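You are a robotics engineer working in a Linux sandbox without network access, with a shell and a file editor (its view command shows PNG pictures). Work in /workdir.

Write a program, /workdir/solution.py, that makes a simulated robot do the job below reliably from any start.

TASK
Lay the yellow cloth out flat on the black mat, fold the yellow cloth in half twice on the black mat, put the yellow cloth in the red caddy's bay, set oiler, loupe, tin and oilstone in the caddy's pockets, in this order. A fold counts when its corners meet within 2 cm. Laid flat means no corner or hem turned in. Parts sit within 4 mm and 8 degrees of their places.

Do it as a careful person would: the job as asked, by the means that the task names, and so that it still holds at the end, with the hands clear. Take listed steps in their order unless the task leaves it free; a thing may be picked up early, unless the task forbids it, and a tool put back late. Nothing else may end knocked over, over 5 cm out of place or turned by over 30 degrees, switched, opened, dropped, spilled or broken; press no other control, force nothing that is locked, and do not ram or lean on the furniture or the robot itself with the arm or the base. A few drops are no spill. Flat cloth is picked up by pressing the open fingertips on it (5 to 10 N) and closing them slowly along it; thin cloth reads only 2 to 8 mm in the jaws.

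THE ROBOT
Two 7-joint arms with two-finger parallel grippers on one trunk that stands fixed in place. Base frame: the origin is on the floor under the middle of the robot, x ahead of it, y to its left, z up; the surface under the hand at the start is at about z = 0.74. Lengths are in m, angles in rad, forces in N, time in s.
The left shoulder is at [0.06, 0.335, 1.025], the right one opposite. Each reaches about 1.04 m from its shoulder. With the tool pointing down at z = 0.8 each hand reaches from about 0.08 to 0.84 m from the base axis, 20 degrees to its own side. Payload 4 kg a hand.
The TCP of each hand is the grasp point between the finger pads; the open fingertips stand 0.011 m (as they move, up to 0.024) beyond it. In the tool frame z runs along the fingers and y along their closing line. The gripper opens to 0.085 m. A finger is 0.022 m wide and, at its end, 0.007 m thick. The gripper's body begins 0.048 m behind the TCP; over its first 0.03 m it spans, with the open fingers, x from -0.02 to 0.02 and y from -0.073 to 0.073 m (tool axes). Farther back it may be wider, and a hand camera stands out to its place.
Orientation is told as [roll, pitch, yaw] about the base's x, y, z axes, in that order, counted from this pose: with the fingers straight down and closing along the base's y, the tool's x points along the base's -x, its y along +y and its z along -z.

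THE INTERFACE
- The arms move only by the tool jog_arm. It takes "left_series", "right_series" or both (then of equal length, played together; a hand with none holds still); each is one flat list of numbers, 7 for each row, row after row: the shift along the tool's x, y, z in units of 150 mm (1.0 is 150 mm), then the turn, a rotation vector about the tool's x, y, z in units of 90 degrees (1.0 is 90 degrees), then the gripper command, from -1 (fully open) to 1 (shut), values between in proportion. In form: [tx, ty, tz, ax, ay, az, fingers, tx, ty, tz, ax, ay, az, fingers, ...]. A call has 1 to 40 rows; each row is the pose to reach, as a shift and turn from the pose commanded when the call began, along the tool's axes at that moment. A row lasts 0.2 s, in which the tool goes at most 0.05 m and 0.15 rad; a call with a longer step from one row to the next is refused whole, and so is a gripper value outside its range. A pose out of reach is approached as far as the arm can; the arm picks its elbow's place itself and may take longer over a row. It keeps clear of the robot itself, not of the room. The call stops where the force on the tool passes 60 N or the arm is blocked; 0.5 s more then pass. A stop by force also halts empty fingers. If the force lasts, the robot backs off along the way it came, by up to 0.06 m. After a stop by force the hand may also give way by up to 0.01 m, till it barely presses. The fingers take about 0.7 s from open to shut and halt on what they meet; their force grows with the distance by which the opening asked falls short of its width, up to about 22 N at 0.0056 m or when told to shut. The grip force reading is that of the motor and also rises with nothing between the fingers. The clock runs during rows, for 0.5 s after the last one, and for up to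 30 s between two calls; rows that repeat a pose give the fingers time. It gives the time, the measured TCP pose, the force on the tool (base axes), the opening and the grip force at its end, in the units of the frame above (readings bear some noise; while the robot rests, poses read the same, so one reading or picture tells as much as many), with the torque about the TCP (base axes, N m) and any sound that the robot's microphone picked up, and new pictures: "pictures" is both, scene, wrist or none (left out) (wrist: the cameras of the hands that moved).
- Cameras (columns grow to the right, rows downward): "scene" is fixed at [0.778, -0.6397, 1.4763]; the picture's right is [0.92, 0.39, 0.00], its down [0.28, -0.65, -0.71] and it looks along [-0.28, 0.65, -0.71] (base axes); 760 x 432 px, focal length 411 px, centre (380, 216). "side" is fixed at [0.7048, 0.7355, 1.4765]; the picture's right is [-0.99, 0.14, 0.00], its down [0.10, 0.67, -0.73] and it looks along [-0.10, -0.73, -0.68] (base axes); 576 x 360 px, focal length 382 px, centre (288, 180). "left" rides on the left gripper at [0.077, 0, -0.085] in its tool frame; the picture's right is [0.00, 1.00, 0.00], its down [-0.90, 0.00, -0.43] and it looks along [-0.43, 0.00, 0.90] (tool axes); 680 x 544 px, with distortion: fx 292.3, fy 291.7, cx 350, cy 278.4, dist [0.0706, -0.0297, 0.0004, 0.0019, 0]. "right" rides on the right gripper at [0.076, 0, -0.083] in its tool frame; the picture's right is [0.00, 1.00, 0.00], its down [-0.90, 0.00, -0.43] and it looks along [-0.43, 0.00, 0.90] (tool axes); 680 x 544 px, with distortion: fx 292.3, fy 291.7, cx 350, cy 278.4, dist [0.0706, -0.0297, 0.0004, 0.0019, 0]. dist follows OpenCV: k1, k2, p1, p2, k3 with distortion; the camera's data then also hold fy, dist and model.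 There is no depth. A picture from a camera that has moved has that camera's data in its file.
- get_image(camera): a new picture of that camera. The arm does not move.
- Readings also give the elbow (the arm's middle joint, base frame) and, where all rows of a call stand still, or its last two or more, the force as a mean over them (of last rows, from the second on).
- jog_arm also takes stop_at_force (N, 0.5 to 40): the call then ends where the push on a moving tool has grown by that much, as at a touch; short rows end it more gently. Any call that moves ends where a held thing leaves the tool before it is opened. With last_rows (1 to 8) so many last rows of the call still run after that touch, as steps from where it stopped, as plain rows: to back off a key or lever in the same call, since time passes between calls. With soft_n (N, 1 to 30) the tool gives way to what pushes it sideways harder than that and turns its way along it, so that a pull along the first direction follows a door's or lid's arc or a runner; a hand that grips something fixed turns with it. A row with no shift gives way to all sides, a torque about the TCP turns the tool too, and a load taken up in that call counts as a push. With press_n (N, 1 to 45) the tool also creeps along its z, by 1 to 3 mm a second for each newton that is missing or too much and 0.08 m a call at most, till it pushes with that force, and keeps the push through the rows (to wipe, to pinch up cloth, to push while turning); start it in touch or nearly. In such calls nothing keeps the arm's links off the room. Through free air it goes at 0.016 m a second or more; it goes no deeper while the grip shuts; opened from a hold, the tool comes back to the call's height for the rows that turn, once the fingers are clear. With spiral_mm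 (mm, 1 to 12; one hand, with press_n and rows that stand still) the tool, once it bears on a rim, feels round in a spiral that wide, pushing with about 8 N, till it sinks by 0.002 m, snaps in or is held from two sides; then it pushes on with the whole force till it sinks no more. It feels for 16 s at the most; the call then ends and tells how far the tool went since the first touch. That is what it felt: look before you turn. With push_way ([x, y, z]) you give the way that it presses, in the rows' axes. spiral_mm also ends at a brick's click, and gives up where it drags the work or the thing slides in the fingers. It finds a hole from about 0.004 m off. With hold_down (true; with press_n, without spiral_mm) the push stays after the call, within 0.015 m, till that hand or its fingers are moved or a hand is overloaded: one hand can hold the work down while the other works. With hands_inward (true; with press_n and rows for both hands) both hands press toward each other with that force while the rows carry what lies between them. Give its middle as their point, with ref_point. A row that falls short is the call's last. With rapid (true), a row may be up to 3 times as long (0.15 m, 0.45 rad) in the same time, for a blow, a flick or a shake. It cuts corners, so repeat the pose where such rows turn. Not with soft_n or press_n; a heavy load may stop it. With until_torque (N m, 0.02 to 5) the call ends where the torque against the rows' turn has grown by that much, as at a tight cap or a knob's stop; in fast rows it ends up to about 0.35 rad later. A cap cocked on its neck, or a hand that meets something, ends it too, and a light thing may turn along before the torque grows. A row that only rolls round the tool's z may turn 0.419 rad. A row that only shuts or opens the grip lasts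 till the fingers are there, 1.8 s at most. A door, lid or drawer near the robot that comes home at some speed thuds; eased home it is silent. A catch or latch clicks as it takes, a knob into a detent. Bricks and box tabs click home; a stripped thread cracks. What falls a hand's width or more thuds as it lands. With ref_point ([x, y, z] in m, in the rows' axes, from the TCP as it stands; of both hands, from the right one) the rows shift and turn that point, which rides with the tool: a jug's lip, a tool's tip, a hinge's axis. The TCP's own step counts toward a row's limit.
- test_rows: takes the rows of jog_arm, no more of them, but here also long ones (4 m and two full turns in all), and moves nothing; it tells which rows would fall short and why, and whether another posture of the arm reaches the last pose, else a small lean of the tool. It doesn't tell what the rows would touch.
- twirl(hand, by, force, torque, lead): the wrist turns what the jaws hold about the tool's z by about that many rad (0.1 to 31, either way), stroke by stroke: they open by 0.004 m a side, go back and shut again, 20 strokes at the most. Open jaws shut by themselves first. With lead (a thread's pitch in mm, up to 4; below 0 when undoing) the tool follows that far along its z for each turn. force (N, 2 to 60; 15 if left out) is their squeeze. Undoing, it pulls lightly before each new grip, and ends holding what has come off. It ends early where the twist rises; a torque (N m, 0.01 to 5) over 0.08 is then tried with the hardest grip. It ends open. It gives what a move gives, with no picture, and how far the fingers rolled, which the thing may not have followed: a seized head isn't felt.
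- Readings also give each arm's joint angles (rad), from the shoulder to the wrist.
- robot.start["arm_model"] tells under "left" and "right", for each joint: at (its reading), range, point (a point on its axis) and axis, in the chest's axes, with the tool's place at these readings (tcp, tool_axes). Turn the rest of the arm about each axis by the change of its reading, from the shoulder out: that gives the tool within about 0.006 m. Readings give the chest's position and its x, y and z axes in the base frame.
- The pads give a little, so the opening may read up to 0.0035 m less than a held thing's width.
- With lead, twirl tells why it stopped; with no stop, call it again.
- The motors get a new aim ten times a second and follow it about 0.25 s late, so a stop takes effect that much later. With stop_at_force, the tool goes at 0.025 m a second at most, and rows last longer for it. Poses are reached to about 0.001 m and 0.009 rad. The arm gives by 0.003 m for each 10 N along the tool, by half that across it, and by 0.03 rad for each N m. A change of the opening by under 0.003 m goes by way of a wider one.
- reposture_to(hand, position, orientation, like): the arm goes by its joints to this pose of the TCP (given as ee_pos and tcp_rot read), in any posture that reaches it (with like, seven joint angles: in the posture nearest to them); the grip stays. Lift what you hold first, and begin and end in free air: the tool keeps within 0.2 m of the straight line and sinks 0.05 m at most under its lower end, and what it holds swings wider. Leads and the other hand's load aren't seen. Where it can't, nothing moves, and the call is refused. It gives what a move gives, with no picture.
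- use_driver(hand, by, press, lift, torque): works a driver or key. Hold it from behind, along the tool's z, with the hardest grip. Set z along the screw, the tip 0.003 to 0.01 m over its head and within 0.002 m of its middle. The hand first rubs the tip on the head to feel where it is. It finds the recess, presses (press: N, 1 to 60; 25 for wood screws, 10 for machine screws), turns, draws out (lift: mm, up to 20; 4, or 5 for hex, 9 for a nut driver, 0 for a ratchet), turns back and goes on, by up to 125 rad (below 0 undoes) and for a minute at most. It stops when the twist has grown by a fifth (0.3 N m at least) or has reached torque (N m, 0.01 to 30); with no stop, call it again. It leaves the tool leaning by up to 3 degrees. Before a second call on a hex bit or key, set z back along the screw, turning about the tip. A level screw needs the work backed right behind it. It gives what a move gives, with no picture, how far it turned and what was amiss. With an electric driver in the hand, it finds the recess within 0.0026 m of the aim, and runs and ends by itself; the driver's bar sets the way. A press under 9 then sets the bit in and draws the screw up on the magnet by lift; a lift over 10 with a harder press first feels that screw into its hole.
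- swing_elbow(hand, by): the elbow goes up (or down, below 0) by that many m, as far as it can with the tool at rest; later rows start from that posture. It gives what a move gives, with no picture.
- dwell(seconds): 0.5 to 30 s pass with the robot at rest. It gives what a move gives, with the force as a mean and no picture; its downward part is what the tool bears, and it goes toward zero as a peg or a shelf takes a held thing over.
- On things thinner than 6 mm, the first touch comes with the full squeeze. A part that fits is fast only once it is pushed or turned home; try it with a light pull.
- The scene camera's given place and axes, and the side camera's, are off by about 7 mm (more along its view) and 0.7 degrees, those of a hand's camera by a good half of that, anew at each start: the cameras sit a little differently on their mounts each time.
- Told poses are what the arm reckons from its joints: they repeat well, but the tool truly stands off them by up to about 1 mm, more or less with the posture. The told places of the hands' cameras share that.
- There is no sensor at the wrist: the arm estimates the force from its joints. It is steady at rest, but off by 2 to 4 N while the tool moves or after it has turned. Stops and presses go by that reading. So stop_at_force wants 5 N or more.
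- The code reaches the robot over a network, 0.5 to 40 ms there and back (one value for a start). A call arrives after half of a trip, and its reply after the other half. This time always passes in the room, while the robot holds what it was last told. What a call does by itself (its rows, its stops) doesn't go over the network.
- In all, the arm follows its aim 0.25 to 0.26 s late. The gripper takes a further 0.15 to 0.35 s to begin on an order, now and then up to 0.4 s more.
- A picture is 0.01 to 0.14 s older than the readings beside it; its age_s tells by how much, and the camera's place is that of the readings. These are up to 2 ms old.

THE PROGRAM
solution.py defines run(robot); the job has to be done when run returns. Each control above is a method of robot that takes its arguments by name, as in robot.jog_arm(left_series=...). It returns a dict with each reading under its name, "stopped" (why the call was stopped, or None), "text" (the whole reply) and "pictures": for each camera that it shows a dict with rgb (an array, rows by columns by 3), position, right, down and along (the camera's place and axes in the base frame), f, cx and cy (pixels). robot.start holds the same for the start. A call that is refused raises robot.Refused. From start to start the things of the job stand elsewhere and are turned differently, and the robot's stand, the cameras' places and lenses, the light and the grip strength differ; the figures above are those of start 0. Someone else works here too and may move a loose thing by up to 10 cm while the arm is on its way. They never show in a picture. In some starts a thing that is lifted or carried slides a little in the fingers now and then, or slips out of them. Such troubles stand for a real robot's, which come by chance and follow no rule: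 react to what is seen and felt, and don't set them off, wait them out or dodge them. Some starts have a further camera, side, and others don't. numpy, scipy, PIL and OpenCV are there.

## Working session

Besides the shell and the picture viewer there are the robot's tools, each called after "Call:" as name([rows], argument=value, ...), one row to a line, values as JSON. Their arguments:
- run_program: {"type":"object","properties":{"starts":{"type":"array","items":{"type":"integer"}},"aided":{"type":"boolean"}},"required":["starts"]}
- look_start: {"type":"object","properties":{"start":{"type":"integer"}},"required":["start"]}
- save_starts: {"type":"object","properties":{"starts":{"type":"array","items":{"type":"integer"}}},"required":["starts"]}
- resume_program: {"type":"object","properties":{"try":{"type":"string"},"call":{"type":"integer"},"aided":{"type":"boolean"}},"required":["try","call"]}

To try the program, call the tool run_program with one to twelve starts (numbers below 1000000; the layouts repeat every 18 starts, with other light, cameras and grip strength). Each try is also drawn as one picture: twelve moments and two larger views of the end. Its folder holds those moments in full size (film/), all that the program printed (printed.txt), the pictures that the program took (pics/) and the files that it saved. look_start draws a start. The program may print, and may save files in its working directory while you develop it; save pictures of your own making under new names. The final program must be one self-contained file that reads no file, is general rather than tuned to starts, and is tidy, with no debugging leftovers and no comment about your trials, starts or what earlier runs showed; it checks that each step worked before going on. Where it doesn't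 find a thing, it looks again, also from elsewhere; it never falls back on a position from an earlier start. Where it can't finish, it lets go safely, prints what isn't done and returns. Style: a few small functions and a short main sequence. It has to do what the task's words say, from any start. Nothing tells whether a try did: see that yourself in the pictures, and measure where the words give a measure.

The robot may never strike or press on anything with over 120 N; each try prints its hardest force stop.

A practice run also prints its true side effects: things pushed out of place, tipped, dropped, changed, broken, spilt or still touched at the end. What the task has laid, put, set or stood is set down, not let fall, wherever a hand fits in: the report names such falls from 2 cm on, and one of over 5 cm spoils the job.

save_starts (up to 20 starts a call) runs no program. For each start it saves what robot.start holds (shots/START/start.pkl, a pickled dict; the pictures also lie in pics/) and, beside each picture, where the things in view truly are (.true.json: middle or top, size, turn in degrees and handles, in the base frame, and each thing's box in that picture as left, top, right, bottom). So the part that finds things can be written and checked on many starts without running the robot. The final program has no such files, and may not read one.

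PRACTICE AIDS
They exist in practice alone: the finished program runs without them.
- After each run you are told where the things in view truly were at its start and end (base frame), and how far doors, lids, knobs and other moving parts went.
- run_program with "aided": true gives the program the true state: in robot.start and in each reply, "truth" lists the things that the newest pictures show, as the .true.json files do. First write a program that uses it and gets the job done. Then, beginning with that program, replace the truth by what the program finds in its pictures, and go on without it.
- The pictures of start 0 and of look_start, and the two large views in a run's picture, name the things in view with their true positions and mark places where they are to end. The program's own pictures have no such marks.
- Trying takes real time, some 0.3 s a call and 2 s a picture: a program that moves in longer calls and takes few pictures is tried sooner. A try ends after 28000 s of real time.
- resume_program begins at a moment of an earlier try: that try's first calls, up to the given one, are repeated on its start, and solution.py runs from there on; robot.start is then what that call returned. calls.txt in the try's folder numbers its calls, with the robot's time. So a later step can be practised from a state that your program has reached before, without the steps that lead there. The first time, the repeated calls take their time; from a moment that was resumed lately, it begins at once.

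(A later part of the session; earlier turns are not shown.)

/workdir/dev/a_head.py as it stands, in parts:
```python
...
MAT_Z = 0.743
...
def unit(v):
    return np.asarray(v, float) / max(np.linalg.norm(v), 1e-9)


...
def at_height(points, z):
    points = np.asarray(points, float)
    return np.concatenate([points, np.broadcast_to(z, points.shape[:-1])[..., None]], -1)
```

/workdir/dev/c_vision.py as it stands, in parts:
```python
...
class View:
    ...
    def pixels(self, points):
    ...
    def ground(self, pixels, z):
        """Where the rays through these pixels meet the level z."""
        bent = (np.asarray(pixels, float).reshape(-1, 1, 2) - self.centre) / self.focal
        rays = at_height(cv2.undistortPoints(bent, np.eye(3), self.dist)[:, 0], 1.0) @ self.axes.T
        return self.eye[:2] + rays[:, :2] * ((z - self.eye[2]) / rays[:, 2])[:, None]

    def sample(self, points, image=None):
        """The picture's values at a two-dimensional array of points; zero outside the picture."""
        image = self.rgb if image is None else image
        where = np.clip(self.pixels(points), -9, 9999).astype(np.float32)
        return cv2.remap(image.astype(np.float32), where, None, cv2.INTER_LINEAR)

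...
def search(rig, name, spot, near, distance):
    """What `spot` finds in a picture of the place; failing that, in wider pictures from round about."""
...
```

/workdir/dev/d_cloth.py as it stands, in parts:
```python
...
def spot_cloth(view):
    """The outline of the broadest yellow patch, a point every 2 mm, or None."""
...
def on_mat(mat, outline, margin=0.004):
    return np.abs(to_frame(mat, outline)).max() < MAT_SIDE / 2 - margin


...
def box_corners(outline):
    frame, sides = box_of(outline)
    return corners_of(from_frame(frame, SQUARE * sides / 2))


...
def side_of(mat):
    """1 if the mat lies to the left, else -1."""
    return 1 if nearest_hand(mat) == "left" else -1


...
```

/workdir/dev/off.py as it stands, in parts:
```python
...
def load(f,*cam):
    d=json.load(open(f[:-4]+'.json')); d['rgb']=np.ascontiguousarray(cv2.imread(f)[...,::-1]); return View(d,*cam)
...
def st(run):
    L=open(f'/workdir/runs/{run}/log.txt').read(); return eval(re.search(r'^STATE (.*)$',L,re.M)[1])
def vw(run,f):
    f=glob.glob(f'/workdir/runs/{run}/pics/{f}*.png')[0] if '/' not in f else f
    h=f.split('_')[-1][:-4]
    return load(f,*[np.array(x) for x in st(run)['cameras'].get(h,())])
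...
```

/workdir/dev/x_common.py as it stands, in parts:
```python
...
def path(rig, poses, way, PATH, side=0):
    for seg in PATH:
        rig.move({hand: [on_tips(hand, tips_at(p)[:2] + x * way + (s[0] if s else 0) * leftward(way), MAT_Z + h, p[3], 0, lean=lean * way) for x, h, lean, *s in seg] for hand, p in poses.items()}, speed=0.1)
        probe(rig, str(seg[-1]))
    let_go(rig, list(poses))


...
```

```bash
cd /workdir; python3 dev/sum.py 121; python3 dev/lay3.py 119; cat dev/off.py; cat dev/seq.py
```

```text
start90 o28 f33 h46 f44 h49 h71 d78 d84 i97 w96 d97 i99 w99 d97 i100 h99 d83 d87 w88 h86 d75 d76 h77 ~ X o75 f33 f43 f36 X f37 f52 h35 d73 w86 i96 h72 X h71 TimeoutError: cap @953
start93 o25 f40 h43 d78 d98 fold1100@188 strip<9> c<19/20> c<15/17> stow26 c<12/13> OK o26 f28 f39 f45 h43 h69 d75 d80 i95 w97 d94 i95 w98 d96 i97 h98 ~ X h94 d80 d82 w88 h88 d80 d79 o81 f39 f43 TimeoutError: cap @952
start95 o24 h37 f31 f26 o33 f48 h48 miss#101 d78 d88 i98 w98 d98 fold198@358 strip<16> c<17/17> c<18/18> f26 X o26 o25 f31 h47 h57 d71 d78 d79 h79 d80 d98 fold1100@795 strip<12> c<21/21> stow26 c<21/21> c<21/21> OK @910
start97 o26 f44 f45 X f46 o38 f38 h45 ~ X h46 h48 d76 d97 fold197@364 strip<8> UNWIND c<18/20> c<16/17> stow27 c<13/14> OK o25 miss#209 o18 h32 f30 h38 X h38 f41 o36 f50 h42 h72 h63 d73 d94 i98 TimeoutError: cap @952
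start98 o28 f43 f48 h49 d76 d95 fold199@227 strip<7> GIVEUP o18 f32 X f33 f26 X o26 f38 h43 w85 d96 i98 w98 w97 i98 fold198@621 strip<11> UNWIND c<21/21> c<18/19> c<19/19> c<18/19> o27 o23 o23 o32 f32 f38 h43 TimeoutError: cap @952
start99 o24 f38 f41 h52 h57 h71 d78 w95 i97 w99 d97 i98 h98 d85 d87 w98 fold199@452 strip<4> c<17/17> c<13/15> c<11/15> c<10/16> stow27 c<14/16> OK o26 o22 h43 h68 d72 w89 d96 fold197@816 miss#324 strip<10> UNWIND c<19/20> c<13/13> c<8/11> stow26 TimeoutError: cap @954
start101 o23 f35 ~ SLIP f48 h47 d77 d88 fold199@219 miss#98 strip<11> UNWIND c<21/21> c<22/22> c<28/28> f26 h28 f36 f47 f41 f41 X o41 f40 f45 h28 h46 X SLIP o43 h42 h63 d75 d84 h87 d87 d97 fold198@939 TimeoutError: cap @951
start102 o22 X o22 o18 h35 h50 h67 miss#93 d78 d91 fold199@290 miss#120 strip<27> c<200/200> c<199/199> c<199/199> c<198/198> f28 f19 miss#181 f17 o18 f37 miss#218 f34 h48 miss#240 h63 h66 h64 h67 h69 d72 d83 d91 d93 i96 d95 d97 i97 h97 TimeoutError: cap @950
start104 o23 f37 f34 h44 h53 h67 d78 d97 fold199@272 strip<9> UNWIND c<22/23> c<25/26> c<26/26> c<27/27> f26 miss#164 h30 f36 h45 d73 d82 d89 w91 d87 h91 d81 d82 w94 d91 h95 d79 w95 w95 i95 w95 w92 i95 h95 d86 d87 TimeoutError: cap @950
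start105 o25 f39 h56 d77 w92 h91 d82 d99 i99 fold199@266 strip<11> UNWIND c<17/18> o26 o22 o22 f43 h55 d82 d96 i97 w98 d98 i99 h98 d88 d91 w99 i98 fold198@735 X SLIP d91 d95 fold198@809 strip<13> GIVEUP o22 f28 h39 TimeoutError: cap @954
start106 o24 o32 f47 h50 X f50 h60 h62 miss#107 h67 miss#118 h64 h66 d72 d87 h88 X h87 d74 d83 h84 X miss#204 SLIP o80 h38 d78 d98 d99 fold198@646 strip<14> UNWIND c<25/25> c<24/24> c<25/26> c<27/27> f26 f28 h48 h60 h60 h60 d77 TimeoutError: cap @950
start107 o22 f44 h40 d75 d97 fold1100@187 strip<7> UNWIND c<12/15> stow27 c<9/11> OK o26 miss#129 h35 d94 d99 fold199@433 strip<3> UNWIND c<19/20> c<17/18> stow26 c<18/19> c<18/18> c<21/22> c<15/16> OK o26 o25 f40 miss#268 h41 X h40 X o41 o25 f38 X f38 h47 d73 TimeoutError: cap @952

72#130 L278 n 3,3 f -1,7 ~3/6 G27
   over 17,-5 20,-4 -1,6 <23/23> | c 22,-6 24,-6 -1,6 <28/28>~31
72#250 L283 n -9,-7 f -6,3 ~7/3 G19
   over -118,-105 25,-15 -7,6 <169/170> | c -118,-105 25,-15 -7,6 <169/170>~43
73#92 L289 n -6,10 f -8,2 ~5/3 G02
   over -112,-109 -4,2 -8,2 <156/157> | c -112,-109 -2,3 -8,2 <157/157>~2 | g -113,-107 -1,0 -6,0 <156/157>
   BAY  -8,-6 2,1 -4,-1 <12/20>~10
74#80 L293 n 6,-2 f 0,6 ~2/2 G29
   over -11,11 0,6 -2,6 <16/20> | c 0,11 1,7 -2,6 <11/16>~4 | g 0,9 1,5 -2,5 <9/14>
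   BAY  -9,0 -4,-4 -2,1 <9/15>~6
75#107 L266 n 2,0 f -1,8 ~0/4 G29
   over -2,3 11,-1 -1,8 <15/17> | c -2,3 11,-1 -1,8 <15/17>~19
76#68 L292 n 4,1 f 1,4 ~3/3 G03
   over 5,2 6,0 3,1 <6/14> | c 5,2 6,0 3,1 <6/14>~2 | g 7,-2 8,-3 3,1 <9/13>
   BAY  1,-8 5,-8 0,-2 <9/15>~10
78#144 L273 n -6,0 f -8,1 ~7/2 G29
   over -6,-2 13,-14 -7,1 <25/25> | c -4,-1 14,-13 -7,1 <25/25>~24 | c 2,-7 15,-14 -7,2 <27/28>~30
78#238 L271 n -2,-1 f -7,2 ~3/3 G29
   over -5,6 11,-3 -5,4 <18/20> | c 11,6 15,-2 -4,4 <20/20>~2 | g 11,0 16,-3 -4,2 <21/21>
   BAY  6,-5 16,-7 -3,0 <20/20>~11
80#374 L274 n 3,-12 f -4,8 ~1/2 G29
   over -13,12 0,-3 -2,6 <20/20> | c -13,12 0,-2 -2,5 <19/19>~17 | c -12,13 0,-1 -1,5 <18/19>~15 | c -12,13 0,-2 -1,5 <19/19>~17 | g -11,8 0,-4 -2,4 <16/17>
   BAY  -14,-9 -4,-20 -3,0 <20/22>~7
82#322 L268 n 1,0 f -2,-1 ~17/3
82#421 L270 n -4,1 f -5,0 ~4/3 G29
   over -12,8 4,3 -3,2 <17/19>
84#120 L291 n -18,15 f -7,16 ~2/9 G21
   over -12,-5 13,-6 -5,11 <25/26> | c -16,-2 14,-6 -5,11 <30/31>~28 | c -16,-3 15,-8 -5,11 <31/32>~30 | c -14,-2 15,-10 -4,11 <30/30>~30
85#346 L291 n -5,-2 f -16,-7 ~10/4
85#430 L269 n 6,-10 f -3,6 ~2/3 G32
   over -21,11 -2,0 -3,6 <24/25> | c -7,10 0,0 -3,6 <12/15>~17 | c -6,9 1,-1 -2,5 <12/14>~15 | c -5,6 1,0 -2,6 <8/11>~12 | g -4,4 1,-3 -1,4 <9/11>
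87#243 L290 n 11,-11 f 1,6 ~3/1 G34
   over -6,10 1,-11 0,6 <22/25> | c 6,8 -1,-11 0,6 <20/22>~2 | g 7,6 -1,-13 0,5 <21/23>
   BAY  3,-5 -3,-19 1,0 <19/22>~2
89#146 L275 n -1,-2 f -4,1 ~1/1 G27
   over -9,7 8,-8 -3,0 <23/23> | c -4,9 8,-7 -3,0 <20/20>~22 | c -2,8 9,-6 -2,0 <18/18>~18 | c 0,6 9,-7 -2,0 <16/16>~18
# offline helpers
import json,glob,os,sys,re
import cv2,numpy as np
src=''.join(open('/workdir/dev/'+f).read() for f in ('a_head.py','b_motion.py','c_vision.py','d_cloth.py','e_parts.py') if os.path.exists('/workdir/dev/'+f))
exec(src)
def dbg(*a): pass
def load(f,*cam):
    d=json.load(open(f[:-4]+'.json')); d['rgb']=np.ascontiguousarray(cv2.imread(f)[...,::-1]); return View(d,*cam)
def truth0(s):
    th={}
    for f in glob.glob(f'/workdir/shots/{s%18}/pics/*.true.json'):
        for t in json.load(open(f))['things']: th[t['name']]=t
    return th
def mounts(run):
    L=open(f'/workdir/runs/{run}/log.txt').read()
    return dict(zip(HANDS,[np.array(eval(x)[:6]) for x in re.findall(r'^mount (\[.*?\])',L,re.M)]))
import pickle
def calib(run,h):
    f=f'/workdir/runs/{run}/calib_{h}.pkl'
    if not os.path.exists(f):
        fs=[x for x in sorted(glob.glob(f'/workdir/runs/{run}/pics/*_{h}.png')) if not os.path.basename(x).startswith('000')][:4]
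        t=np.r_[truth0(int(run.split('start')[1]))['black mat']['top'][:2],0]
        m,mat=fit_mount([load(x) for x in fs],t+[0.003,0.003,0])
        grey=np.median([load(x).sample(Plan(mat,0.14,MAT_Z,0.005).points) for x in fs],axis=(0,1,2))
        pickle.dump((m,mat,grey),open(f,'wb'))
    return pickle.load(open(f,'rb'))
def st(run):
    L=open(f'/workdir/runs/{run}/log.txt').read(); return eval(re.search(r'^STATE (.*)$',L,re.M)[1])
def vw(run,f):
    f=glob.glob(f'/workdir/runs/{run}/pics/{f}*.png')[0] if '/' not in f else f
    h=f.split('_')[-1][:-4]
    return load(f,*[np.array(x) for x in st(run)['cameras'].get(h,())])
def dbg_part(*a): pass
OILER,LOUPE,TIN,OILSTONE=PARTS; LAST=[]
def dbg_cloth(*a): pass
NM={"oiler": "small oiler", "loupe": "black loupe", "tin": "marking blue tin", "oilstone": "orange oilstone"}
def bench_of(s):
    t=truth0(s); b=Bench.__new__(Bench); b.mat=np.r_[t['black mat']['top'][:2],0]; b.caddy=b.mat+[0.03,-0.355,0]
    b.parts={p:np.r_[t[NM[p.name]]['centre'][:2],np.radians(t[NM[p.name]].get('turn',0))] for p in PARTS if NM[p.name] in t}
    return b
import sys,glob,cv2,numpy as np
# seq.py width cols dirs... : one block of rows per try
w,cols=int(sys.argv[1]),int(sys.argv[2]); rows=[]
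for d in sys.argv[3:]:
    d,_,k=d.partition(':')
    fs=sorted(glob.glob(f'/workdir/runs/{d}/d*.jpg'))
    if k: fs=eval(f'fs[{k}]')
    ims=[cv2.resize(cv2.imread(f),(w,w),interpolation=cv2.INTER_AREA) for f in fs]
    for f,i in zip(fs,ims): cv2.putText(i,d.split('start')[1]+'/'+f[-6:-4],(2,11),0,0.4,(0,255,0),1)
    while len(ims)%cols: ims.append(ims[0]*0)
    rows+=[np.hstack(ims[i:i+cols]) for i in range(0,len(ims),cols)]
cv2.imwrite('/tmp/m.png',np.vstack(rows))
```

```bash
cd /workdir; cat > dev/lay4.py <<'E'
import sys,glob,re,numpy as np
sp=lambda K,n=2:np.linalg.norm((K[:,None]-K)[...,:n],axis=2).max()
for r in sys.argv[1:]:
    for d in sorted(glob.glob(f'/workdir/runs/{r}_start*'),key=lambda d:int(d.split('start')[1])):
        L=open(d+'/log.txt').read(); m=re.search(r'^STATE (.*)$',L,re.M)
        if not m: continue
        mat=np.r_[eval(m[1])['mat'][:2],0]*1000; s=1 if mat[1]>0 else -1; f=lambda v:'%3d,%3d'%tuple(np.round(v[:2])); g=lambda v:'%3d,%3d,%3d'%tuple(np.round(v))
        o=[3,0,2,1]
        for l in L.split('\n'):
            w=l.split(); tag=None
            if l.startswith('CLOTH') and w[1] in('fold1','strip') and '[[]]' not in l: K=np.array(eval(re.search(r'\[\[.*?\]\]',l)[0]))*1000-[0,0,743]; tag=w[1]
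            elif l.startswith(('HELD over')): K=np.array(eval(re.findall(r'\[\[.*?\]\]',l)[1])); tag='rel' if 'released' in l else 'held'; T=np.array(eval(re.findall(r'\[\[.*?\]\]',l)[0]))
            if not tag: continue
            K=(K-mat)*[1,s,1]
            if tag=='fold1':
                o=np.argsort(2*K[:,0]+K[:,1]); K=K[o]; sh=np.linalg.norm(K[3]-K[0])-np.linalg.norm(K[2]-K[1])
                print(f"\n{d.split('start')[1]:>3}{w[-1]:5s} L{np.linalg.norm(K[2]-K[0]):.0f} o{o[0]}{o[1]} sh{sh:3.0f}",end=''); continue
            K=K[o]
            if tag=='strip': print(f" n {f(K[1]-K[0])} f {f(K[3]-K[2])}",end=''); continue
            print(f" |{tag} A {g(K[1]-K[0])} top {g(K[0]-K[2])}",end='')
print()
E
python3 dev/lay4.py 119 121; grep -h "PACKET" runs/119_start{73,74,76,78,80,87}/log.txt runs/121_start{93,95,97,99,107}/log.txt | cut -c1-120
```

```text
 72#130  L278 o03 sh  1 n   3,  3 f  -1,  7 |held A   1, -2, -3 top -13,  4, 25 |rel A   3,  1, -4 top  17, -5,  4
 72#250  L283 o32 sh-10 n  -9, -7 f  -6,  3 |held A  98, 94,  8 top -117,-107, 19 |rel A 143, 90,-15 top -118,-105, 18
 73#92   L289 o10 sh-21 n  -6, 10 f  -8,  2 |held A  86,109,  2 top -107,-107, 18 |rel A 108,111, -5 top -112,-109, 12
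 74#80   L293 o23 sh  7 n   6, -2 f   0,  6 |held A   1, -6,  3 top -17, 10, 11 |rel A  11, -5, -1 top -11, 11, 13
 75#107  L266 o03 sh 14 n   2,  0 f  -1,  8 |held A   0, -1,  2 top -18,  6, 18 |rel A  13, -4, -1 top  -2,  3, 13
 76#68   L292 o23 sh  7 n   4,  1 f   1,  4 |held A   1, -5, -1 top -14,  3, 22 |rel A   1, -2, -5 top   5,  2, 13
 78#144  L273 o30 sh -3 n  -6,  0 f  -8,  1 |held A   0, -7, 12 top -18, -3, 13 |rel A  19,-12, -9 top  -6, -2, 13
 78#238  L271 o12 sh -4 n  -2, -1 f  -7,  2 |held A   0, -4,  8 top -18,  0, 16 |rel A  16, -9, -5 top  -5,  6, 17
 80#374  L274 o21 sh 26 n   3,-12 f  -4,  8 |held A  -1,-15, 11 top -20, 12, 14 |rel A  13,-15, -1 top -13, 12,  8
 82#322  L268 o30 sh -2 n   1,  0 f  -2, -1
 82#421  L270 o12 sh  2 n  -4,  1 f  -5,  0 |held A  -1, -1,  9 top -20,  6, 12 |rel A  16, -5, -3 top -12,  8, 13
 84#120  L291 o32 sh -5 n -18, 15 f  -7, 16 |held A   1,  9, 19 top -17, -9,  5 |rel A  25, -1,  5 top -12, -5,  5
 85#346  L291 o10 sh-25 n  -5, -2 f -16, -7
 85#430  L269 o03 sh 28 n   6,-10 f  -3,  6 |held A   1,-10,  8 top -22,  8, 13 |rel A  19,-11,  0 top -21, 11,  7
 87#243  L290 o01 sh 20 n  11,-11 f   1,  6 |held A   0,-23, -5 top -14,  7, 20 |rel A   7,-21,-11 top  -6, 10, 15
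 89#146  L275 o12 sh -6 n  -1, -2 f  -4,  1 |held A   0, -7,  7 top -20,  1, 17 |rel A  17,-15, -6 top  -9,  7, 12
 93#80   L273 o03 sh 10 n  -2, -1 f  -3,  8 |held A   0, -6,  8 top -24, 15, 15 |rel A  15, -7, -3 top -10, 16,  8
 95#146  L276 o12 sh-11 n  -5, -1 f -16,  4 |held A  -1, -6,  8 top -22,  4, 13 |rel A  19, -9, -2 top -17,  5, 15
 95#304  L274 o21 sh 13 n   0, -1 f   1, 12 |held A   0, -6,  4 top -16, 11,  9 |rel A  17,-12,  1 top -16, 13,  2
 97#153  L294 o10 sh -6 n  -4, -1 f  -6,  6 |held A  -2, -4,  4 top -22, 13, 13 |rel A   9, -8,  3 top -16, 16, 12
 98#91   L296 o01 sh  6 n   7, -2 f   3, -6
 98#239  L271 o03 sh 17 n  11, -3 f   2,  6 |held A   0, -8,  2 top -20, 13, 13 |rel A  10, -7,  1 top -19, 14,  5
 99#181  L261 o12 sh-20 n   2,  3 f  -3,  1 |held A   0, -3,  7 top -18,  5, 13 |rel A  19,-11, -3 top -15,  8, 18
 99#319  L285 o01 sh 12 n   2, -1 f   1, 10 |held A   0, -7,  5 top -21, 11, 17 |rel A  16, -9, -1 top -16, 10,  8
101#93   L296 o10 sh -0 n  -3, -5 f -11,  2 |held A  -1, -4, 13 top -20,  4, 10 |rel A  16, -9,-15 top  -7,  3, 15
101#350  L290 o10 sh -3
102#115  L261 o30 sh  1 n -20,-18 f -20,  5 |held A 133,101, 37 top -156,-111,  4 |rel A 172,101,  1 top -158,-112,  1
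104#114  L271 o12 sh  1 n  -5, -5 f  -9,  3 |held A  -1,-10, 11 top -20,  7, 12 |rel A  14,-15, -4 top  -4,  7, 12
105#115  L278 o30 sh-11 n  -2,  3 f -11, -1 |held A   1, -3,  8 top -22,  8, 13 |rel A  12, -8,  3 top -12,  9, 10
105#298  L262 o12 sh-23
105#333  L265 o12 sh-24 n  -6,  0 f -12,  5
106#265  L282 o10 sh -2 n  -5, -4 f -13, -6 |held A  -1, -7,  7 top -19, -2, 17 |rel A  14,-11, -8 top   0,  0, 14
107#79   L275 o03 sh  1 n   0, -1 f  -2,  7 |held A   0, -3,  3 top -20, 11, 20 |rel A  13, -5, -8 top  -5, 11, 13
107#165  L294 o23 sh  3 n   2,  0 f   1,  3 |held A   0, -5,  3 top -19,  7, 18 |rel A   3, -1, -4 top   9, -2, 13
PACKET? 0.263 [0.009 0.012] [[8.0, 8.0], [10.0, 7.0], [8.0, 8.0]] apart 0.002
PACKET? 0.254 [0.005 0.005] [[2.0, 4.0], [5.0, 1.0], [13.0, 5.0]] apart 0.01
PACKET? 0.279 [0.01  0.013] [[4.0, 3.0], [6.0, 0.0], [6.0, 0.0]] apart 0.004
PACKET? 0.255 [0.001 0.006] [[1.0, 5.0], [5.0, 1.0], [5.0, 1.0]] apart 0.006
PACKET? 0.266 [0.01 0.01] [[11.0, 5.0], [13.0, 4.0], [13.0, 5.0]] apart 0.002
PACKET? 0.261 [0.008 0.009] [[2.0, 7.0], [9.0, 1.0], [4.0, 8.0]] apart 0.01
PACKET? 0.272 [0.014 0.012] [[1.0, 25.0], [19.0, 9.0], [18.0, 10.0]] apart 0.024
PACKET? 0.273 [0.015 0.011] [[0.0, 25.0], [24.0, 6.0], [12.0, 18.0]] apart 0.03
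PACKET? 0.272 [0.007 0.012] [[3.0, 3.0], [5.0, 2.0], [5.0, 2.0]] apart 0.002
PACKET? 0.259 [0.009 0.005] [[0.0, 8.0], [9.0, 1.0], [9.0, 1.0]] apart 0.011
PACKET? 0.266 [0.003 0.014] [[1.0, 11.0], [14.0, 0.0], [14.0, 0.0]] apart 0.017
PACKET? 0.264 [0.004 0.013] [[2.0, 9.0], [14.0, 0.0], [14.0, 0.0]] apart 0.015
PACKET? 0.264 [0.004 0.013] [[1.0, 11.0], [14.0, 0.0], [14.0, 0.0]] apart 0.017
PACKET? 0.256 [0.004 0.011] [[0.0, 2.0], [1.0, 0.0], [4.0, 7.0]] apart 0.007
PACKET? 0.276 [0.01 0.01] [[4.0, 3.0], [5.0, 1.0], [5.0, 1.0]] apart 0.002
PACKET? 0.262 [0.01  0.007] [[3.0, 1.0], [5.0, 0.0], [3.0, 1.0]] apart 0.002
PACKET? 0.272 [0.008 0.013] [[1.0, 10.0], [17.0, 0.0], [17.0, 0.0]] apart 0.018
PACKET? 0.269 [0.008 0.012] [[2.0, 10.0], [14.0, 3.0], [13.0, 5.0]] apart 0.014
PACKET? 0.253 [0.006 0.006] [[0.0, 6.0], [3.0, 3.0], [3.0, 3.0]] apart 0.004
PACKET? 0.27 [0.01  0.014] [[1.0, 15.0], [18.0, 6.0], [15.0, 8.0]] apart 0.019
PACKET? 0.27 [0.011 0.013] [[1.0, 18.0], [17.0, 8.0], [14.0, 11.0]] apart 0.019
PACKET? 0.267 [0.006 0.012] [[1.0, 14.0], [7.0, 4.0], [7.0, 4.0]] apart 0.011
PACKET? 0.269 [0.006 0.018] [[2.0, 2.0], [3.0, 0.0], [17.0, 14.0]] apart 0.019
PACKET? 0.259 [0.002 0.012] [[2.0, 2.0], [3.0, 1.0], [7.0, 4.0]] apart 0.005
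PACKET? 0.276 [0.009 0.015] [[2.0, 8.0], [17.0, 0.0], [17.0, 0.0]] apart 0.016
PACKET? 0.274 [0.009 0.013] [[4.0, 6.0], [15.0, 1.0], [15.0, 1.0]] apart 0.012
PACKET? 0.257 [0.008 0.006] [[2.0, 5.0], [4.0, 2.0], [4.0, 2.0]] apart 0.004
PACKET? 0.275 [0.011 0.015] [[2.0, 13.0], [20.0, -0.0], [20.0, -0.0]] apart 0.022
PACKET? 0.273 [0.012 0.013] [[2.0, 11.0], [18.0, 3.0], [18.0, 3.0]] apart 0.017
PACKET? 0.273 [0.012 0.012] [[2.0, 11.0], [15.0, 5.0], [15.0, 5.0]] apart 0.014
PACKET? 0.274 [0.013 0.012] [[3.0, 10.0], [16.0, 4.0], [14.0, 5.0]] apart 0.015
PACKET? 0.256 [0.011 0.005] [[1.0, 6.0], [3.0, 4.0], [3.0, 4.0]] apart 0.004
PACKET? 0.273 [0.011 0.01 ] [[8.0, 10.0], [12.0, 6.0], [22.0, 12.0]] apart 0.013
PACKET? 0.273 [0.01  0.009] [[5.0, 12.0], [15.0, 3.0], [15.0, 3.0]] apart 0.013
PACKET? 0.271 [0.01  0.009] [[7.0, 8.0], [10.0, 5.0], [12.0, 6.0]] apart 0.006
PACKET? 0.272 [0.009 0.014] [[4.0, 12.0], [9.0, 4.0], [9.0, 4.0]] apart 0.009
PACKET? 0.251 [0.008 0.003] [[1.0, 6.0], [8.0, 1.0], [6.0, 3.0]] apart 0.008
PACKET? 0.271 [0.008 0.011] [[1.0, 14.0], [21.0, 4.0], [1.0, 14.0]] apart 0.023
PACKET? 0.265 [0.008 0.01 ] [[2.0, 14.0], [8.0, 8.0], [7.0, 10.0]] apart 0.008
PACKET? 0.257 [0.008 0.011] [[1.0, 14.0], [17.0, 1.0], [1.0, 14.0]] apart 0.02
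PACKET? 0.258 [0.008 0.008] [[0.0, 14.0], [16.0, 1.0], [16.0, 1.0]] apart 0.02
PACKET? 0.262 [0.009 0.012] [[1.0, 16.0], [19.0, 0.0], [1.0, 16.0]] apart 0.024
PACKET? 0.258 [0.005 0.008] [[2.0, 11.0], [14.0, 0.0], [17.0, 4.0]] apart 0.016
```

```bash
cd /workdir; for s in 104 93; do grep -A14 "HELD over released" runs/121_start$s/log.txt | cut -c1-210; echo; done
```

```text
HELD over released [[793, 198, 133], [790, 85, 139]] [[811, 209, 1], [807, 216, 13], [821, 201, 9], [803, 213, 2]]
UNWIND left [-0.073, 1.225, -1.073, 0.51, -2.26, -1.449, 1.255]
  #135 t=356.4 real=897  | l [0.697, 0.155, 0.927, -0.276, -0.005, 0.001] gap=0.0848 F=[-1.0, -0.5, 1.7] | r [0.45, -0.217, 1.0, 0.293, -0.005, -0.0] gap=0.0853 F=[0.4, -0.2, -0.7]
CLOTH close [[0.811, 0.209, 0.744], [0.807, 0.216, 0.756], [0.821, 0.201, 0.752], [0.803, 0.213, 0.745]] 0.28 0.766 hems [0.008, 0.021, 0.022, 0.009] spread 0.022 #136
PACKET? 0.272 [0.01  0.014] [[0.0, 23.0], [16.0, 5.0], [14.0, 8.0]] apart 0.024
NUDGE [ 4. -8.]
  #137 t=358.6 real=901  | r [0.45, -0.161, 1.0, 0.418, 0.003, -0.001] gap=0.0853 F=[1.7, -0.8, 0.0] | l [0.787, 0.199, 0.892, -0.186, 0.16, -0.028] gap=0.0 F=[0.1, -0.4, 1.3]
  #138 t=360.5 real=903  | l [0.787, 0.2, 0.826, -0.185, 0.119, -0.027] gap=0.0 F=[1.0, -2.5, -0.4]
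  #139 t=363.1 real=905 {'stop_at_force': 10} | l [0.786, 0.2, 0.778, -0.185, 0.102, -0.017] gap=0.0 F=[-1.7, 1.0, -1.4]
  #140 t=365.4 real=913  | l [0.79, 0.192, 0.773, -0.185, 0.111, -0.019] gap=0.0 F=[-0.9, 2.4, 2.8]
  #141 t=367.0 real=917  | l [0.79, 0.192, 0.893, -0.186, 0.175, -0.034] gap=0.0 F=[-0.7, 2.8, 0.3]
  #142 t=369.0 real=919  | l [0.707, 0.156, 0.927, -0.266, -0.007, 0.002] gap=0.0 F=[1.1, 2.7, -0.7] | r [0.45, -0.215, 1.0, 0.299, 0.004, 0.0] gap=0.0853 F=[-0.3, -2.1, -0.1]
CLOTH close [[0.813, 0.207, 0.744], [0.813, 0.211, 0.752], [0.825, 0.195, 0.751], [0.805, 0.21, 0.745]] 0.27 0.766 hems [0.004, 0.02, 0.025, 0.009] spread 0.025 #143
PACKET? 0.27 [0.011 0.013] [[1.0, 24.0], [16.0, 7.0], [14.0, 10.0]] apart 0.023
NUDGE [ 4. -8.]

HELD over released [[788, 197, 135], [789, 88, 139]] [[800, 221, 9], [810, 205, 1], [808, 214, 3], [815, 214, 6]]
  #100 t=266.1 real=624  | l [0.694, 0.156, 0.928, -0.276, -0.002, -0.001] gap=0.0852 F=[2.0, -0.4, -2.9] | r [0.451, -0.216, 0.998, 0.295, -0.0, 0.007] gap=0.0852 F=[-3.3, 1.6, -2.0]
CLOTH close [[0.8, 0.221, 0.752], [0.81, 0.205, 0.744], [0.808, 0.214, 0.746], [0.815, 0.214, 0.749]] 0.27 0.764 hems [0.019, 0.009, 0.007, 0.017] spread 0.019 #101
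PACKET? 0.272 [0.008 0.013] [[1.0, 10.0], [17.0, 0.0], [17.0, 0.0]] apart 0.018
NUDGE [ 6. -7.]
  #102 t=268.0 real=627  | r [0.449, -0.153, 1.0, 0.44, -0.0, -0.004] gap=0.0852 F=[-3.9, 1.3, -0.6] | l [0.781, 0.208, 0.891, -0.174, 0.138, -0.022] gap=0.0 F=[0.2, 0.6, 0.0]
  #103 t=269.2 real=629  | l [0.78, 0.207, 0.827, -0.173, 0.082, -0.016] gap=0.0 F=[2.0, -1.2, -1.1]
  #104 t=272.5 real=632 {'stop_at_force': 10} | l [0.781, 0.206, 0.779, -0.182, 0.053, -0.008] gap=0.0 F=[-1.7, 2.0, 0.6]
  #105 t=274.8 real=639  | l [0.786, 0.201, 0.773, -0.172, 0.102, -0.014] gap=0.0 F=[-2.7, 1.2, 2.9]
  #106 t=276.1 real=643  | l [0.785, 0.202, 0.892, -0.171, 0.141, -0.026] gap=0.0 F=[-1.1, 1.8, -2.4]
  #107 t=277.2 real=644  | l [0.703, 0.156, 0.928, -0.273, 0.005, 0.008] gap=0.0 F=[-2.2, 0.6, 2.4] | r [0.45, -0.216, 1.0, 0.293, 0.0, 0.005] gap=0.0852 F=[-2.0, 2.3, -2.3]
CLOTH close [[0.806, 0.216, 0.751], [0.812, 0.202, 0.744], [0.811, 0.21, 0.746], [0.817, 0.211, 0.748]] 0.26 0.763 hems [0.015, 0.008, 0.006, 0.012] spread 0.015 #108
PACKET? 0.269 [0.008 0.012] [[2.0, 10.0], [14.0, 3.0], [13.0, 5.0]] apart 0.014
  #109 t=280.3 real=648  | r [0.675, -0.265, 1.077, 0.112, 0.023, -0.002] gap=0.0852 F=[-3.3, 1.9, -1.9] | l [0.45, 0.1, 1.002, -0.548, -0.003, -0.004] gap=0.0852 F=[-2.9, 0.0, 0.6]
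CADDY [ 0.7506 -0.2603  6.2826] [np.float64(0.46), np.float64(0.45), np.float64(0.39), np.float64(0.97)]
```

```bash
cd /workdir; cat dev/feat.py; cat dev/packv.py; for r in $(ls runs | cut -d_ -f1 | sort -u | tail -24); do echo -n "$r:$(cat runs/${r}_start*/log.txt 2>/dev/null | grep -c '^CLOTH close') "; done
```

```text
exec(open('/workdir/dev/off.py').read())
# feat.py strip|close RUN.. : features of the pictures against the truth
sp=lambda K:np.linalg.norm((K[:,None]-K)[...,:2],axis=2).max()
R=[]
for r in sys.argv[2:]:
  for d in glob.glob(f'/workdir/runs/{r}_start*'):
    est=[float(l.split()[-1]) for l in open(d+'/log.txt') if l.startswith('PACKET')]; n=0; L=None; nb=0
    for f in sorted(glob.glob(d+'/d*.pkl'),key=lambda f:int(os.path.basename(f)[1:-4])):
        p=pickle.load(open(f,'rb')); o=p['outline']; s=side_of(p['mat'])
        if p['tag']=='close': n+=1
        if not p['truth']: continue
        K=np.array(p['truth']['own_corners'])*1000*[1,s,1]; name=f"{r}_{d.split('start')[1]}/{os.path.basename(f)[1:-4]}"
        if p['tag']=='fold1': F=sides_of(o); L,W=(276,296) if F[0]+F[2]<F[1]+F[3] else (296,276); order=np.argsort(2*K[:,0]+K[:,1]); nb=0
        if L is None or p['tag']!=sys.argv[1]: continue
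        K=K[order][:,:2]; g=lambda v:'%3d,%3d'%tuple(np.round(v))
        if p['tag']=='strip':
            S=sides_of(o)*1000; lack=hem_corners(o)[1]*1000
            R.append((max(np.linalg.norm(K[3]-K[2]),np.linalg.norm(K[1]-K[0])),f"{name:10s} L{L} n {g(K[1]-K[0])} f {g(K[3]-K[2])} | w {S[1]-W/2:5.1f} len {S[1+s]-L:5.1f} lack {lack[2 if s>0 else 1]:2.0f} {lack[3 if s>0 else 0]:2.0f} a {openness(o):.3f}"))
        else:
            bay=not on_mat(p['mat'],o.mean(0)); nb+=bay
            if nb>1 and r=='114': continue
            c=box_corners(o)[::s]; k=np.argmin(np.linalg.norm(c*1000*[1,s]-K.mean(0),axis=1)); c=np.roll(c,-k,0)
            ax=np.array([unit(c[j]-c[0]) for j in (1,3)]); q=(o-c[0])@ax.T*1000
            ln=np.ptp(q[q[:,1]<40,0]); wd=np.ptp(q[q[:,0]<40,1]); cen=q[np.argmax(q.sum(1))]; dg=np.linalg.norm(q-cen,axis=1).max()
            R.append((sp(K),f"{name:10s} {'B' if bay else 'm'} {sp(K):2.0f} t{g(K[0]-K[2])} s{g(K[1]-K[2])} 3{g(K[3]-K[2])} | ~{est[n-1]*1000:2.0f} len{ln-L/2:3.0f} wid{wd-W/2:3.0f} box{np.ptp(q[:,0])-L/2:3.0f}{np.ptp(q[:,1])-W/2:3.0f} dg{dg-202.4:3.0f} a{openness(o)*1000:.0f}"))
for x in sorted(R): print(x[1])
exec(open('/workdir/dev/off.py').read())
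P=[p for p in pickle.load(open('/tmp/packs.pkl','rb')) if p['tag']!='strip']
sp=lambda K:np.linalg.norm((K[:,None]-K)[...,:2],axis=2).max()*1000
P=sorted([p for p in P if 13<sp(p['K'])<40],key=lambda p:sp(p['K'])); ims=[]
for p in P[::max(1,len(P)//40)][:48]:
    v=vw(p['run'],p['file']); mid=p['outline'].mean(0); c=p['K'][:,:2].mean(0); c=c+0.25*(mid-c)
    plan=Plan(c,0.05,MAT_Z+0.004,0.0005); im=v.sample(plan.points).clip(0,255).astype(np.uint8)[...,::-1]
    im=np.ascontiguousarray(im.transpose(1,0,2)[::-1,::-1]); cv2.putText(im,f"{sp(p['K']):.0f} {p['run'].replace('_start','s')}",(30,192),0,0.5,(0,0,0),1); ims.append(im)
ims+=[ims[0]*0]*(-len(ims)%8)
cv2.imwrite('/tmp/m.png',np.vstack([np.hstack(ims[i:i+8]) for i in range(0,len(ims),8)])); print(len(P))
098:0 099:0 100:0 101:0 102:0 103:0 104:0 105:0 106:0 107:0 108:0 109:0 110:0 111:3 112:6 113:1 114:65 115:2 116:2 117:2 118:2 119:28 120:3 121:47 
```

```bash
cd /workdir; cat dev/packs.py; ls runs/121_start95/pics | tail -8; grep -c . runs/121_start95/calls.txt; grep "^CLOTH close" runs/121_start95/log.txt | awk '{print $NF}'
```

```text
# packs.py RUN.. : collect packets and strips with their pictures -> /tmp/packs.pkl (added to)
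exec(open('/workdir/dev/off.py').read())
from multiprocessing import Pool
def one(d):
    run=d.split('/')[-1]; out=[]
    P=[pickle.load(open(f,'rb')) for f in sorted(glob.glob(d+'/d*.pkl'))]; P.sort(key=lambda p:p['call']); o=None
    try: S=st(run)
    except Exception: return []
    want=[]
    for p in P:
        if not p['truth']: continue
        K=np.array(p['truth']['own_corners']); s=1 if p['mat'][1]>0 else -1
        if p['tag']=='fold1': o=np.argsort(2*K[:,0]+s*K[:,1]); flat=p['outline']; strip=None
        if o is None: continue
        if p['tag']=='strip': strip=p['outline']
        if p['tag'] in('strip','stow','end'): want.append(dict(p,K=K[o],run=run,flat=flat,strip=strip))
    if not want: return []
    for f in sorted(glob.glob(d+'/pics/*t.png')):
        v=vw(run,f); ol=spot_cloth(v)
        for p in want:
            if ol is not None and abs(len(ol)-len(p['outline']))<4 and np.abs(ol.mean(0)-p['outline'].mean(0)).max()<0.0015:
                e=np.abs(ol[:50]-p['outline'][:50]).max()
                if e<p.get('e',9): p['e']=e; p['file']=f
    return [p for p in want if 'file' in p]
if __name__=='__main__':
    ds=[d for r in sys.argv[1:] for d in sorted(glob.glob(f'/workdir/runs/{r}_start*'))]
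    old=pickle.load(open('/tmp/packs.pkl','rb')) if os.path.exists('/tmp/packs.pkl') else []
    new=sum(Pool(8).map(one,ds,1),[]); names={d.split('/')[-1] for d in ds}
    al=[p for p in old if p['run'] not in names]+new
    pickle.dump(al,open('/tmp/packs.pkl','wb')); print(len(al),[sum(p['tag']==t for p in al) for t in('strip','stow','end')])
383_scene.json
383_scene.png
388_right.json
388_right.png
395_right.json
395_right.png
397_right.json
397_right.png
348
#172
#179
#326
#339
#346
```

```bash
cd /workdir; cat > dev/closes.py <<'E'
# closes.py RUN.. : collect close pictures and strips -> /tmp/closes.pkl (added to)
exec(open('/workdir/dev/off.py').read())
from multiprocessing import Pool
def one(d):
    run=d.split('/')[-1]
    P=[pickle.load(open(f,'rb')) for f in sorted(glob.glob(d+'/d*.pkl'))]; P.sort(key=lambda p:p['call']); o=None
    try: S=st(run)
    except Exception: return []
    want=[]
    for p in P:
        if not p['truth']: continue
        K=np.array(p['truth']['own_corners']); s=1 if p['mat'][1]>0 else -1
        if p['tag']=='fold1': o=np.argsort(2*K[:,0]+s*K[:,1]); flat=p['outline']; strip=None; att=p['call']
        if o is None: continue
        if p['tag']=='strip': strip=p['outline']
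        if p['tag'] in('strip','close'): want.append(dict(p,K=K[o],run=run,flat=flat,strip=strip,att=att))
    if not want: return []
    for f in sorted(glob.glob(d+'/pics/*t.png')):
        z=json.load(open(f[:-4]+'.json'))['position'][2]
        if z>1.16: continue
        v=vw(run,f); ol=spot_cloth(v)
        for p in want:
            if ol is not None and abs(len(ol)-len(p['outline']))<4 and np.abs(ol.mean(0)-p['outline'].mean(0)).max()<0.0015:
                e=np.abs(ol[:50]-p['outline'][:50]).max()
                if e<p.get('e',9): p['e']=e; p['file']=f
    return [p for p in want if 'file' in p]
if __name__=='__main__':
    ds=[d for r in sys.argv[1:] for d in sorted(glob.glob(f'/workdir/runs/{r}_start*'))]
    old=pickle.load(open('/tmp/closes.pkl','rb')) if os.path.exists('/tmp/closes.pkl') else []
    new=sum(Pool(2).map(one,ds,1),[]); names={d.split('/')[-1] for d in ds}
    al=[p for p in old if p['run'] not in names]+new
    pickle.dump(al,open('/tmp/closes.pkl','wb')); print(len(al),[sum(p['tag']==t for p in al) for t in('strip','close')])
E
time python3 dev/closes.py 114 119 121
cat > dev/closev.py <<'E'
exec(open('/workdir/dev/off.py').read())
P=[p for p in pickle.load(open('/tmp/closes.pkl','rb')) if p['tag']=='close']
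sp=lambda K:np.linalg.norm((K[:,None]-K)[...,:2],axis=2).max()*1000
def frame_of(p):
    o=p['outline']; s=side_of(p['mat']); c=box_corners(o)[::s]; k=np.argmin(np.linalg.norm(c-p['K'][2:,:2].mean(0),axis=1)); c=np.roll(c,-k,0)
    return c,np.array([unit(c[j]-c[0]) for j in (1,3)])
def crop(p,size=0.075,px=250,marks=True):
    v=vw(p['run'],p['file']); c,ax=frame_of(p); t=np.arange(px)*size/px-0.008
    pts=at_height(c[0]+np.dstack(np.meshgrid(t,t,indexing='ij'))@ax,MAT_Z+0.003)
    im=v.sample(pts); g=im[...,1]; m=np.median(g[px//2:,px//2:]); im=((g/m-0.6)*400).clip(0,255).astype(np.uint8); im=np.dstack([im]*3)
    if marks:
        for q,col in zip(p['K'],((0,0,255),(0,200,0),(255,0,255),(255,160,0))):
            u=((v.ground(v.pixels(q),MAT_Z+0.003)[0]-c[0])@ax.T+0.008)*px/size
            cv2.circle(im,(int(u[1]),int(u[0])),3,col,-1)
    cv2.putText(im,f"{sp(p['K']):.0f} {p['run'].replace('_start','s')}#{p['call']}",(40,px-8),0,0.5,(0,0,200),1)
    return im
def sheet(ims,cols):
    ims=ims+[ims[0]*0]*(-len(ims)%cols)
    cv2.imwrite('/tmp/m.png',np.vstack([np.hstack(ims[i:i+cols]) for i in range(0,len(ims),cols)]))
if __name__=='__main__' and sys.argv[0].endswith('closev.py'):
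    Q=[]; seen=set()
    for p in P:
        key=(p['run'],p['att'],on_mat(p['mat'],p['outline'].mean(0)))
        if key not in seen and sp(p['K'])<40 and p['run'][:3] in sys.argv[1:]: Q.append(p)
        seen.add(key)
    sheet([crop(p) for p in Q[:35]],7); print(len(Q))
E
python3 dev/closev.py 119 121
```

```text
191 [51, 140]
36
real	0m41.484s
user	1m8.125s
sys	0m11.255s
```

View /tmp/m.png

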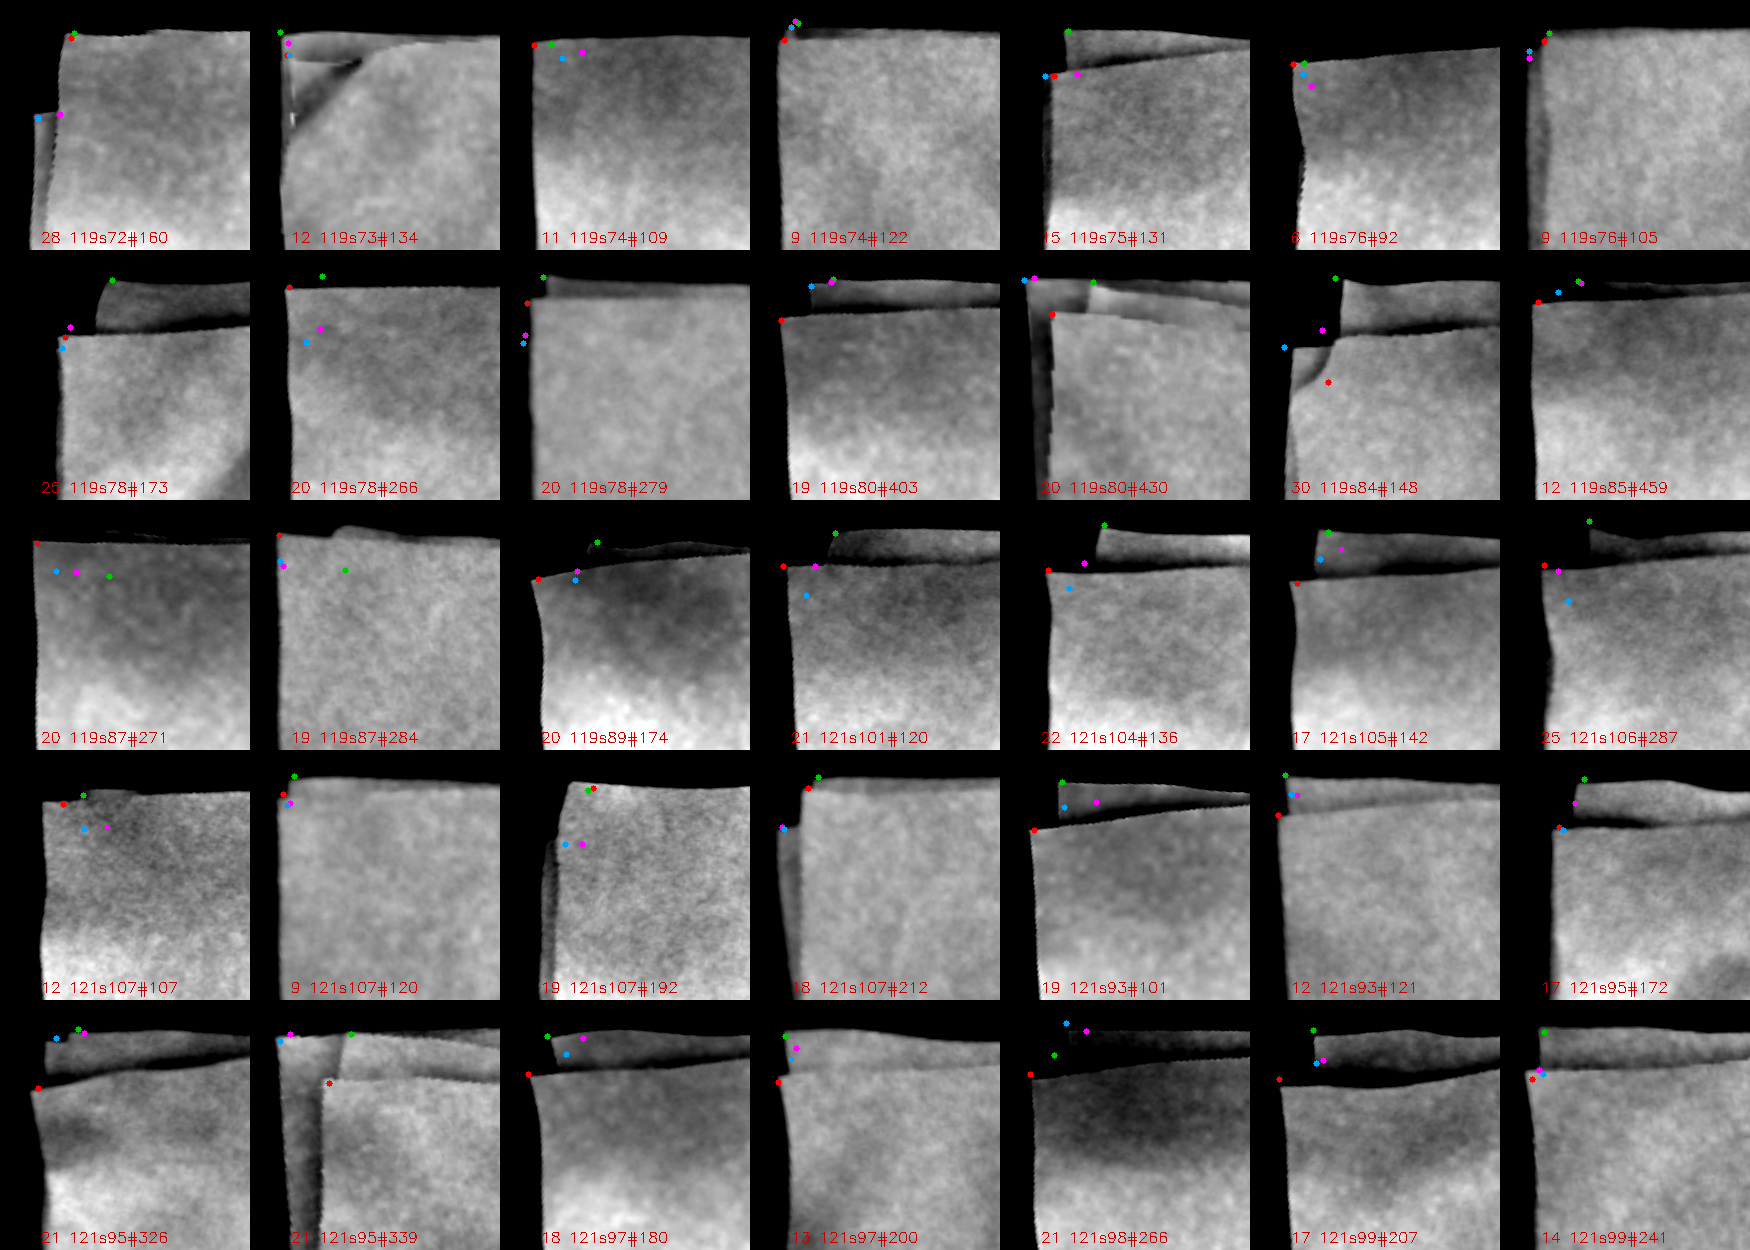

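```bash
cd /workdir; python3 dev/seq.py 165 12 121_start102:17:32 121_start106:4:22 121_start90:4:24 121_start104:16:36
```

```text
(no output)
```

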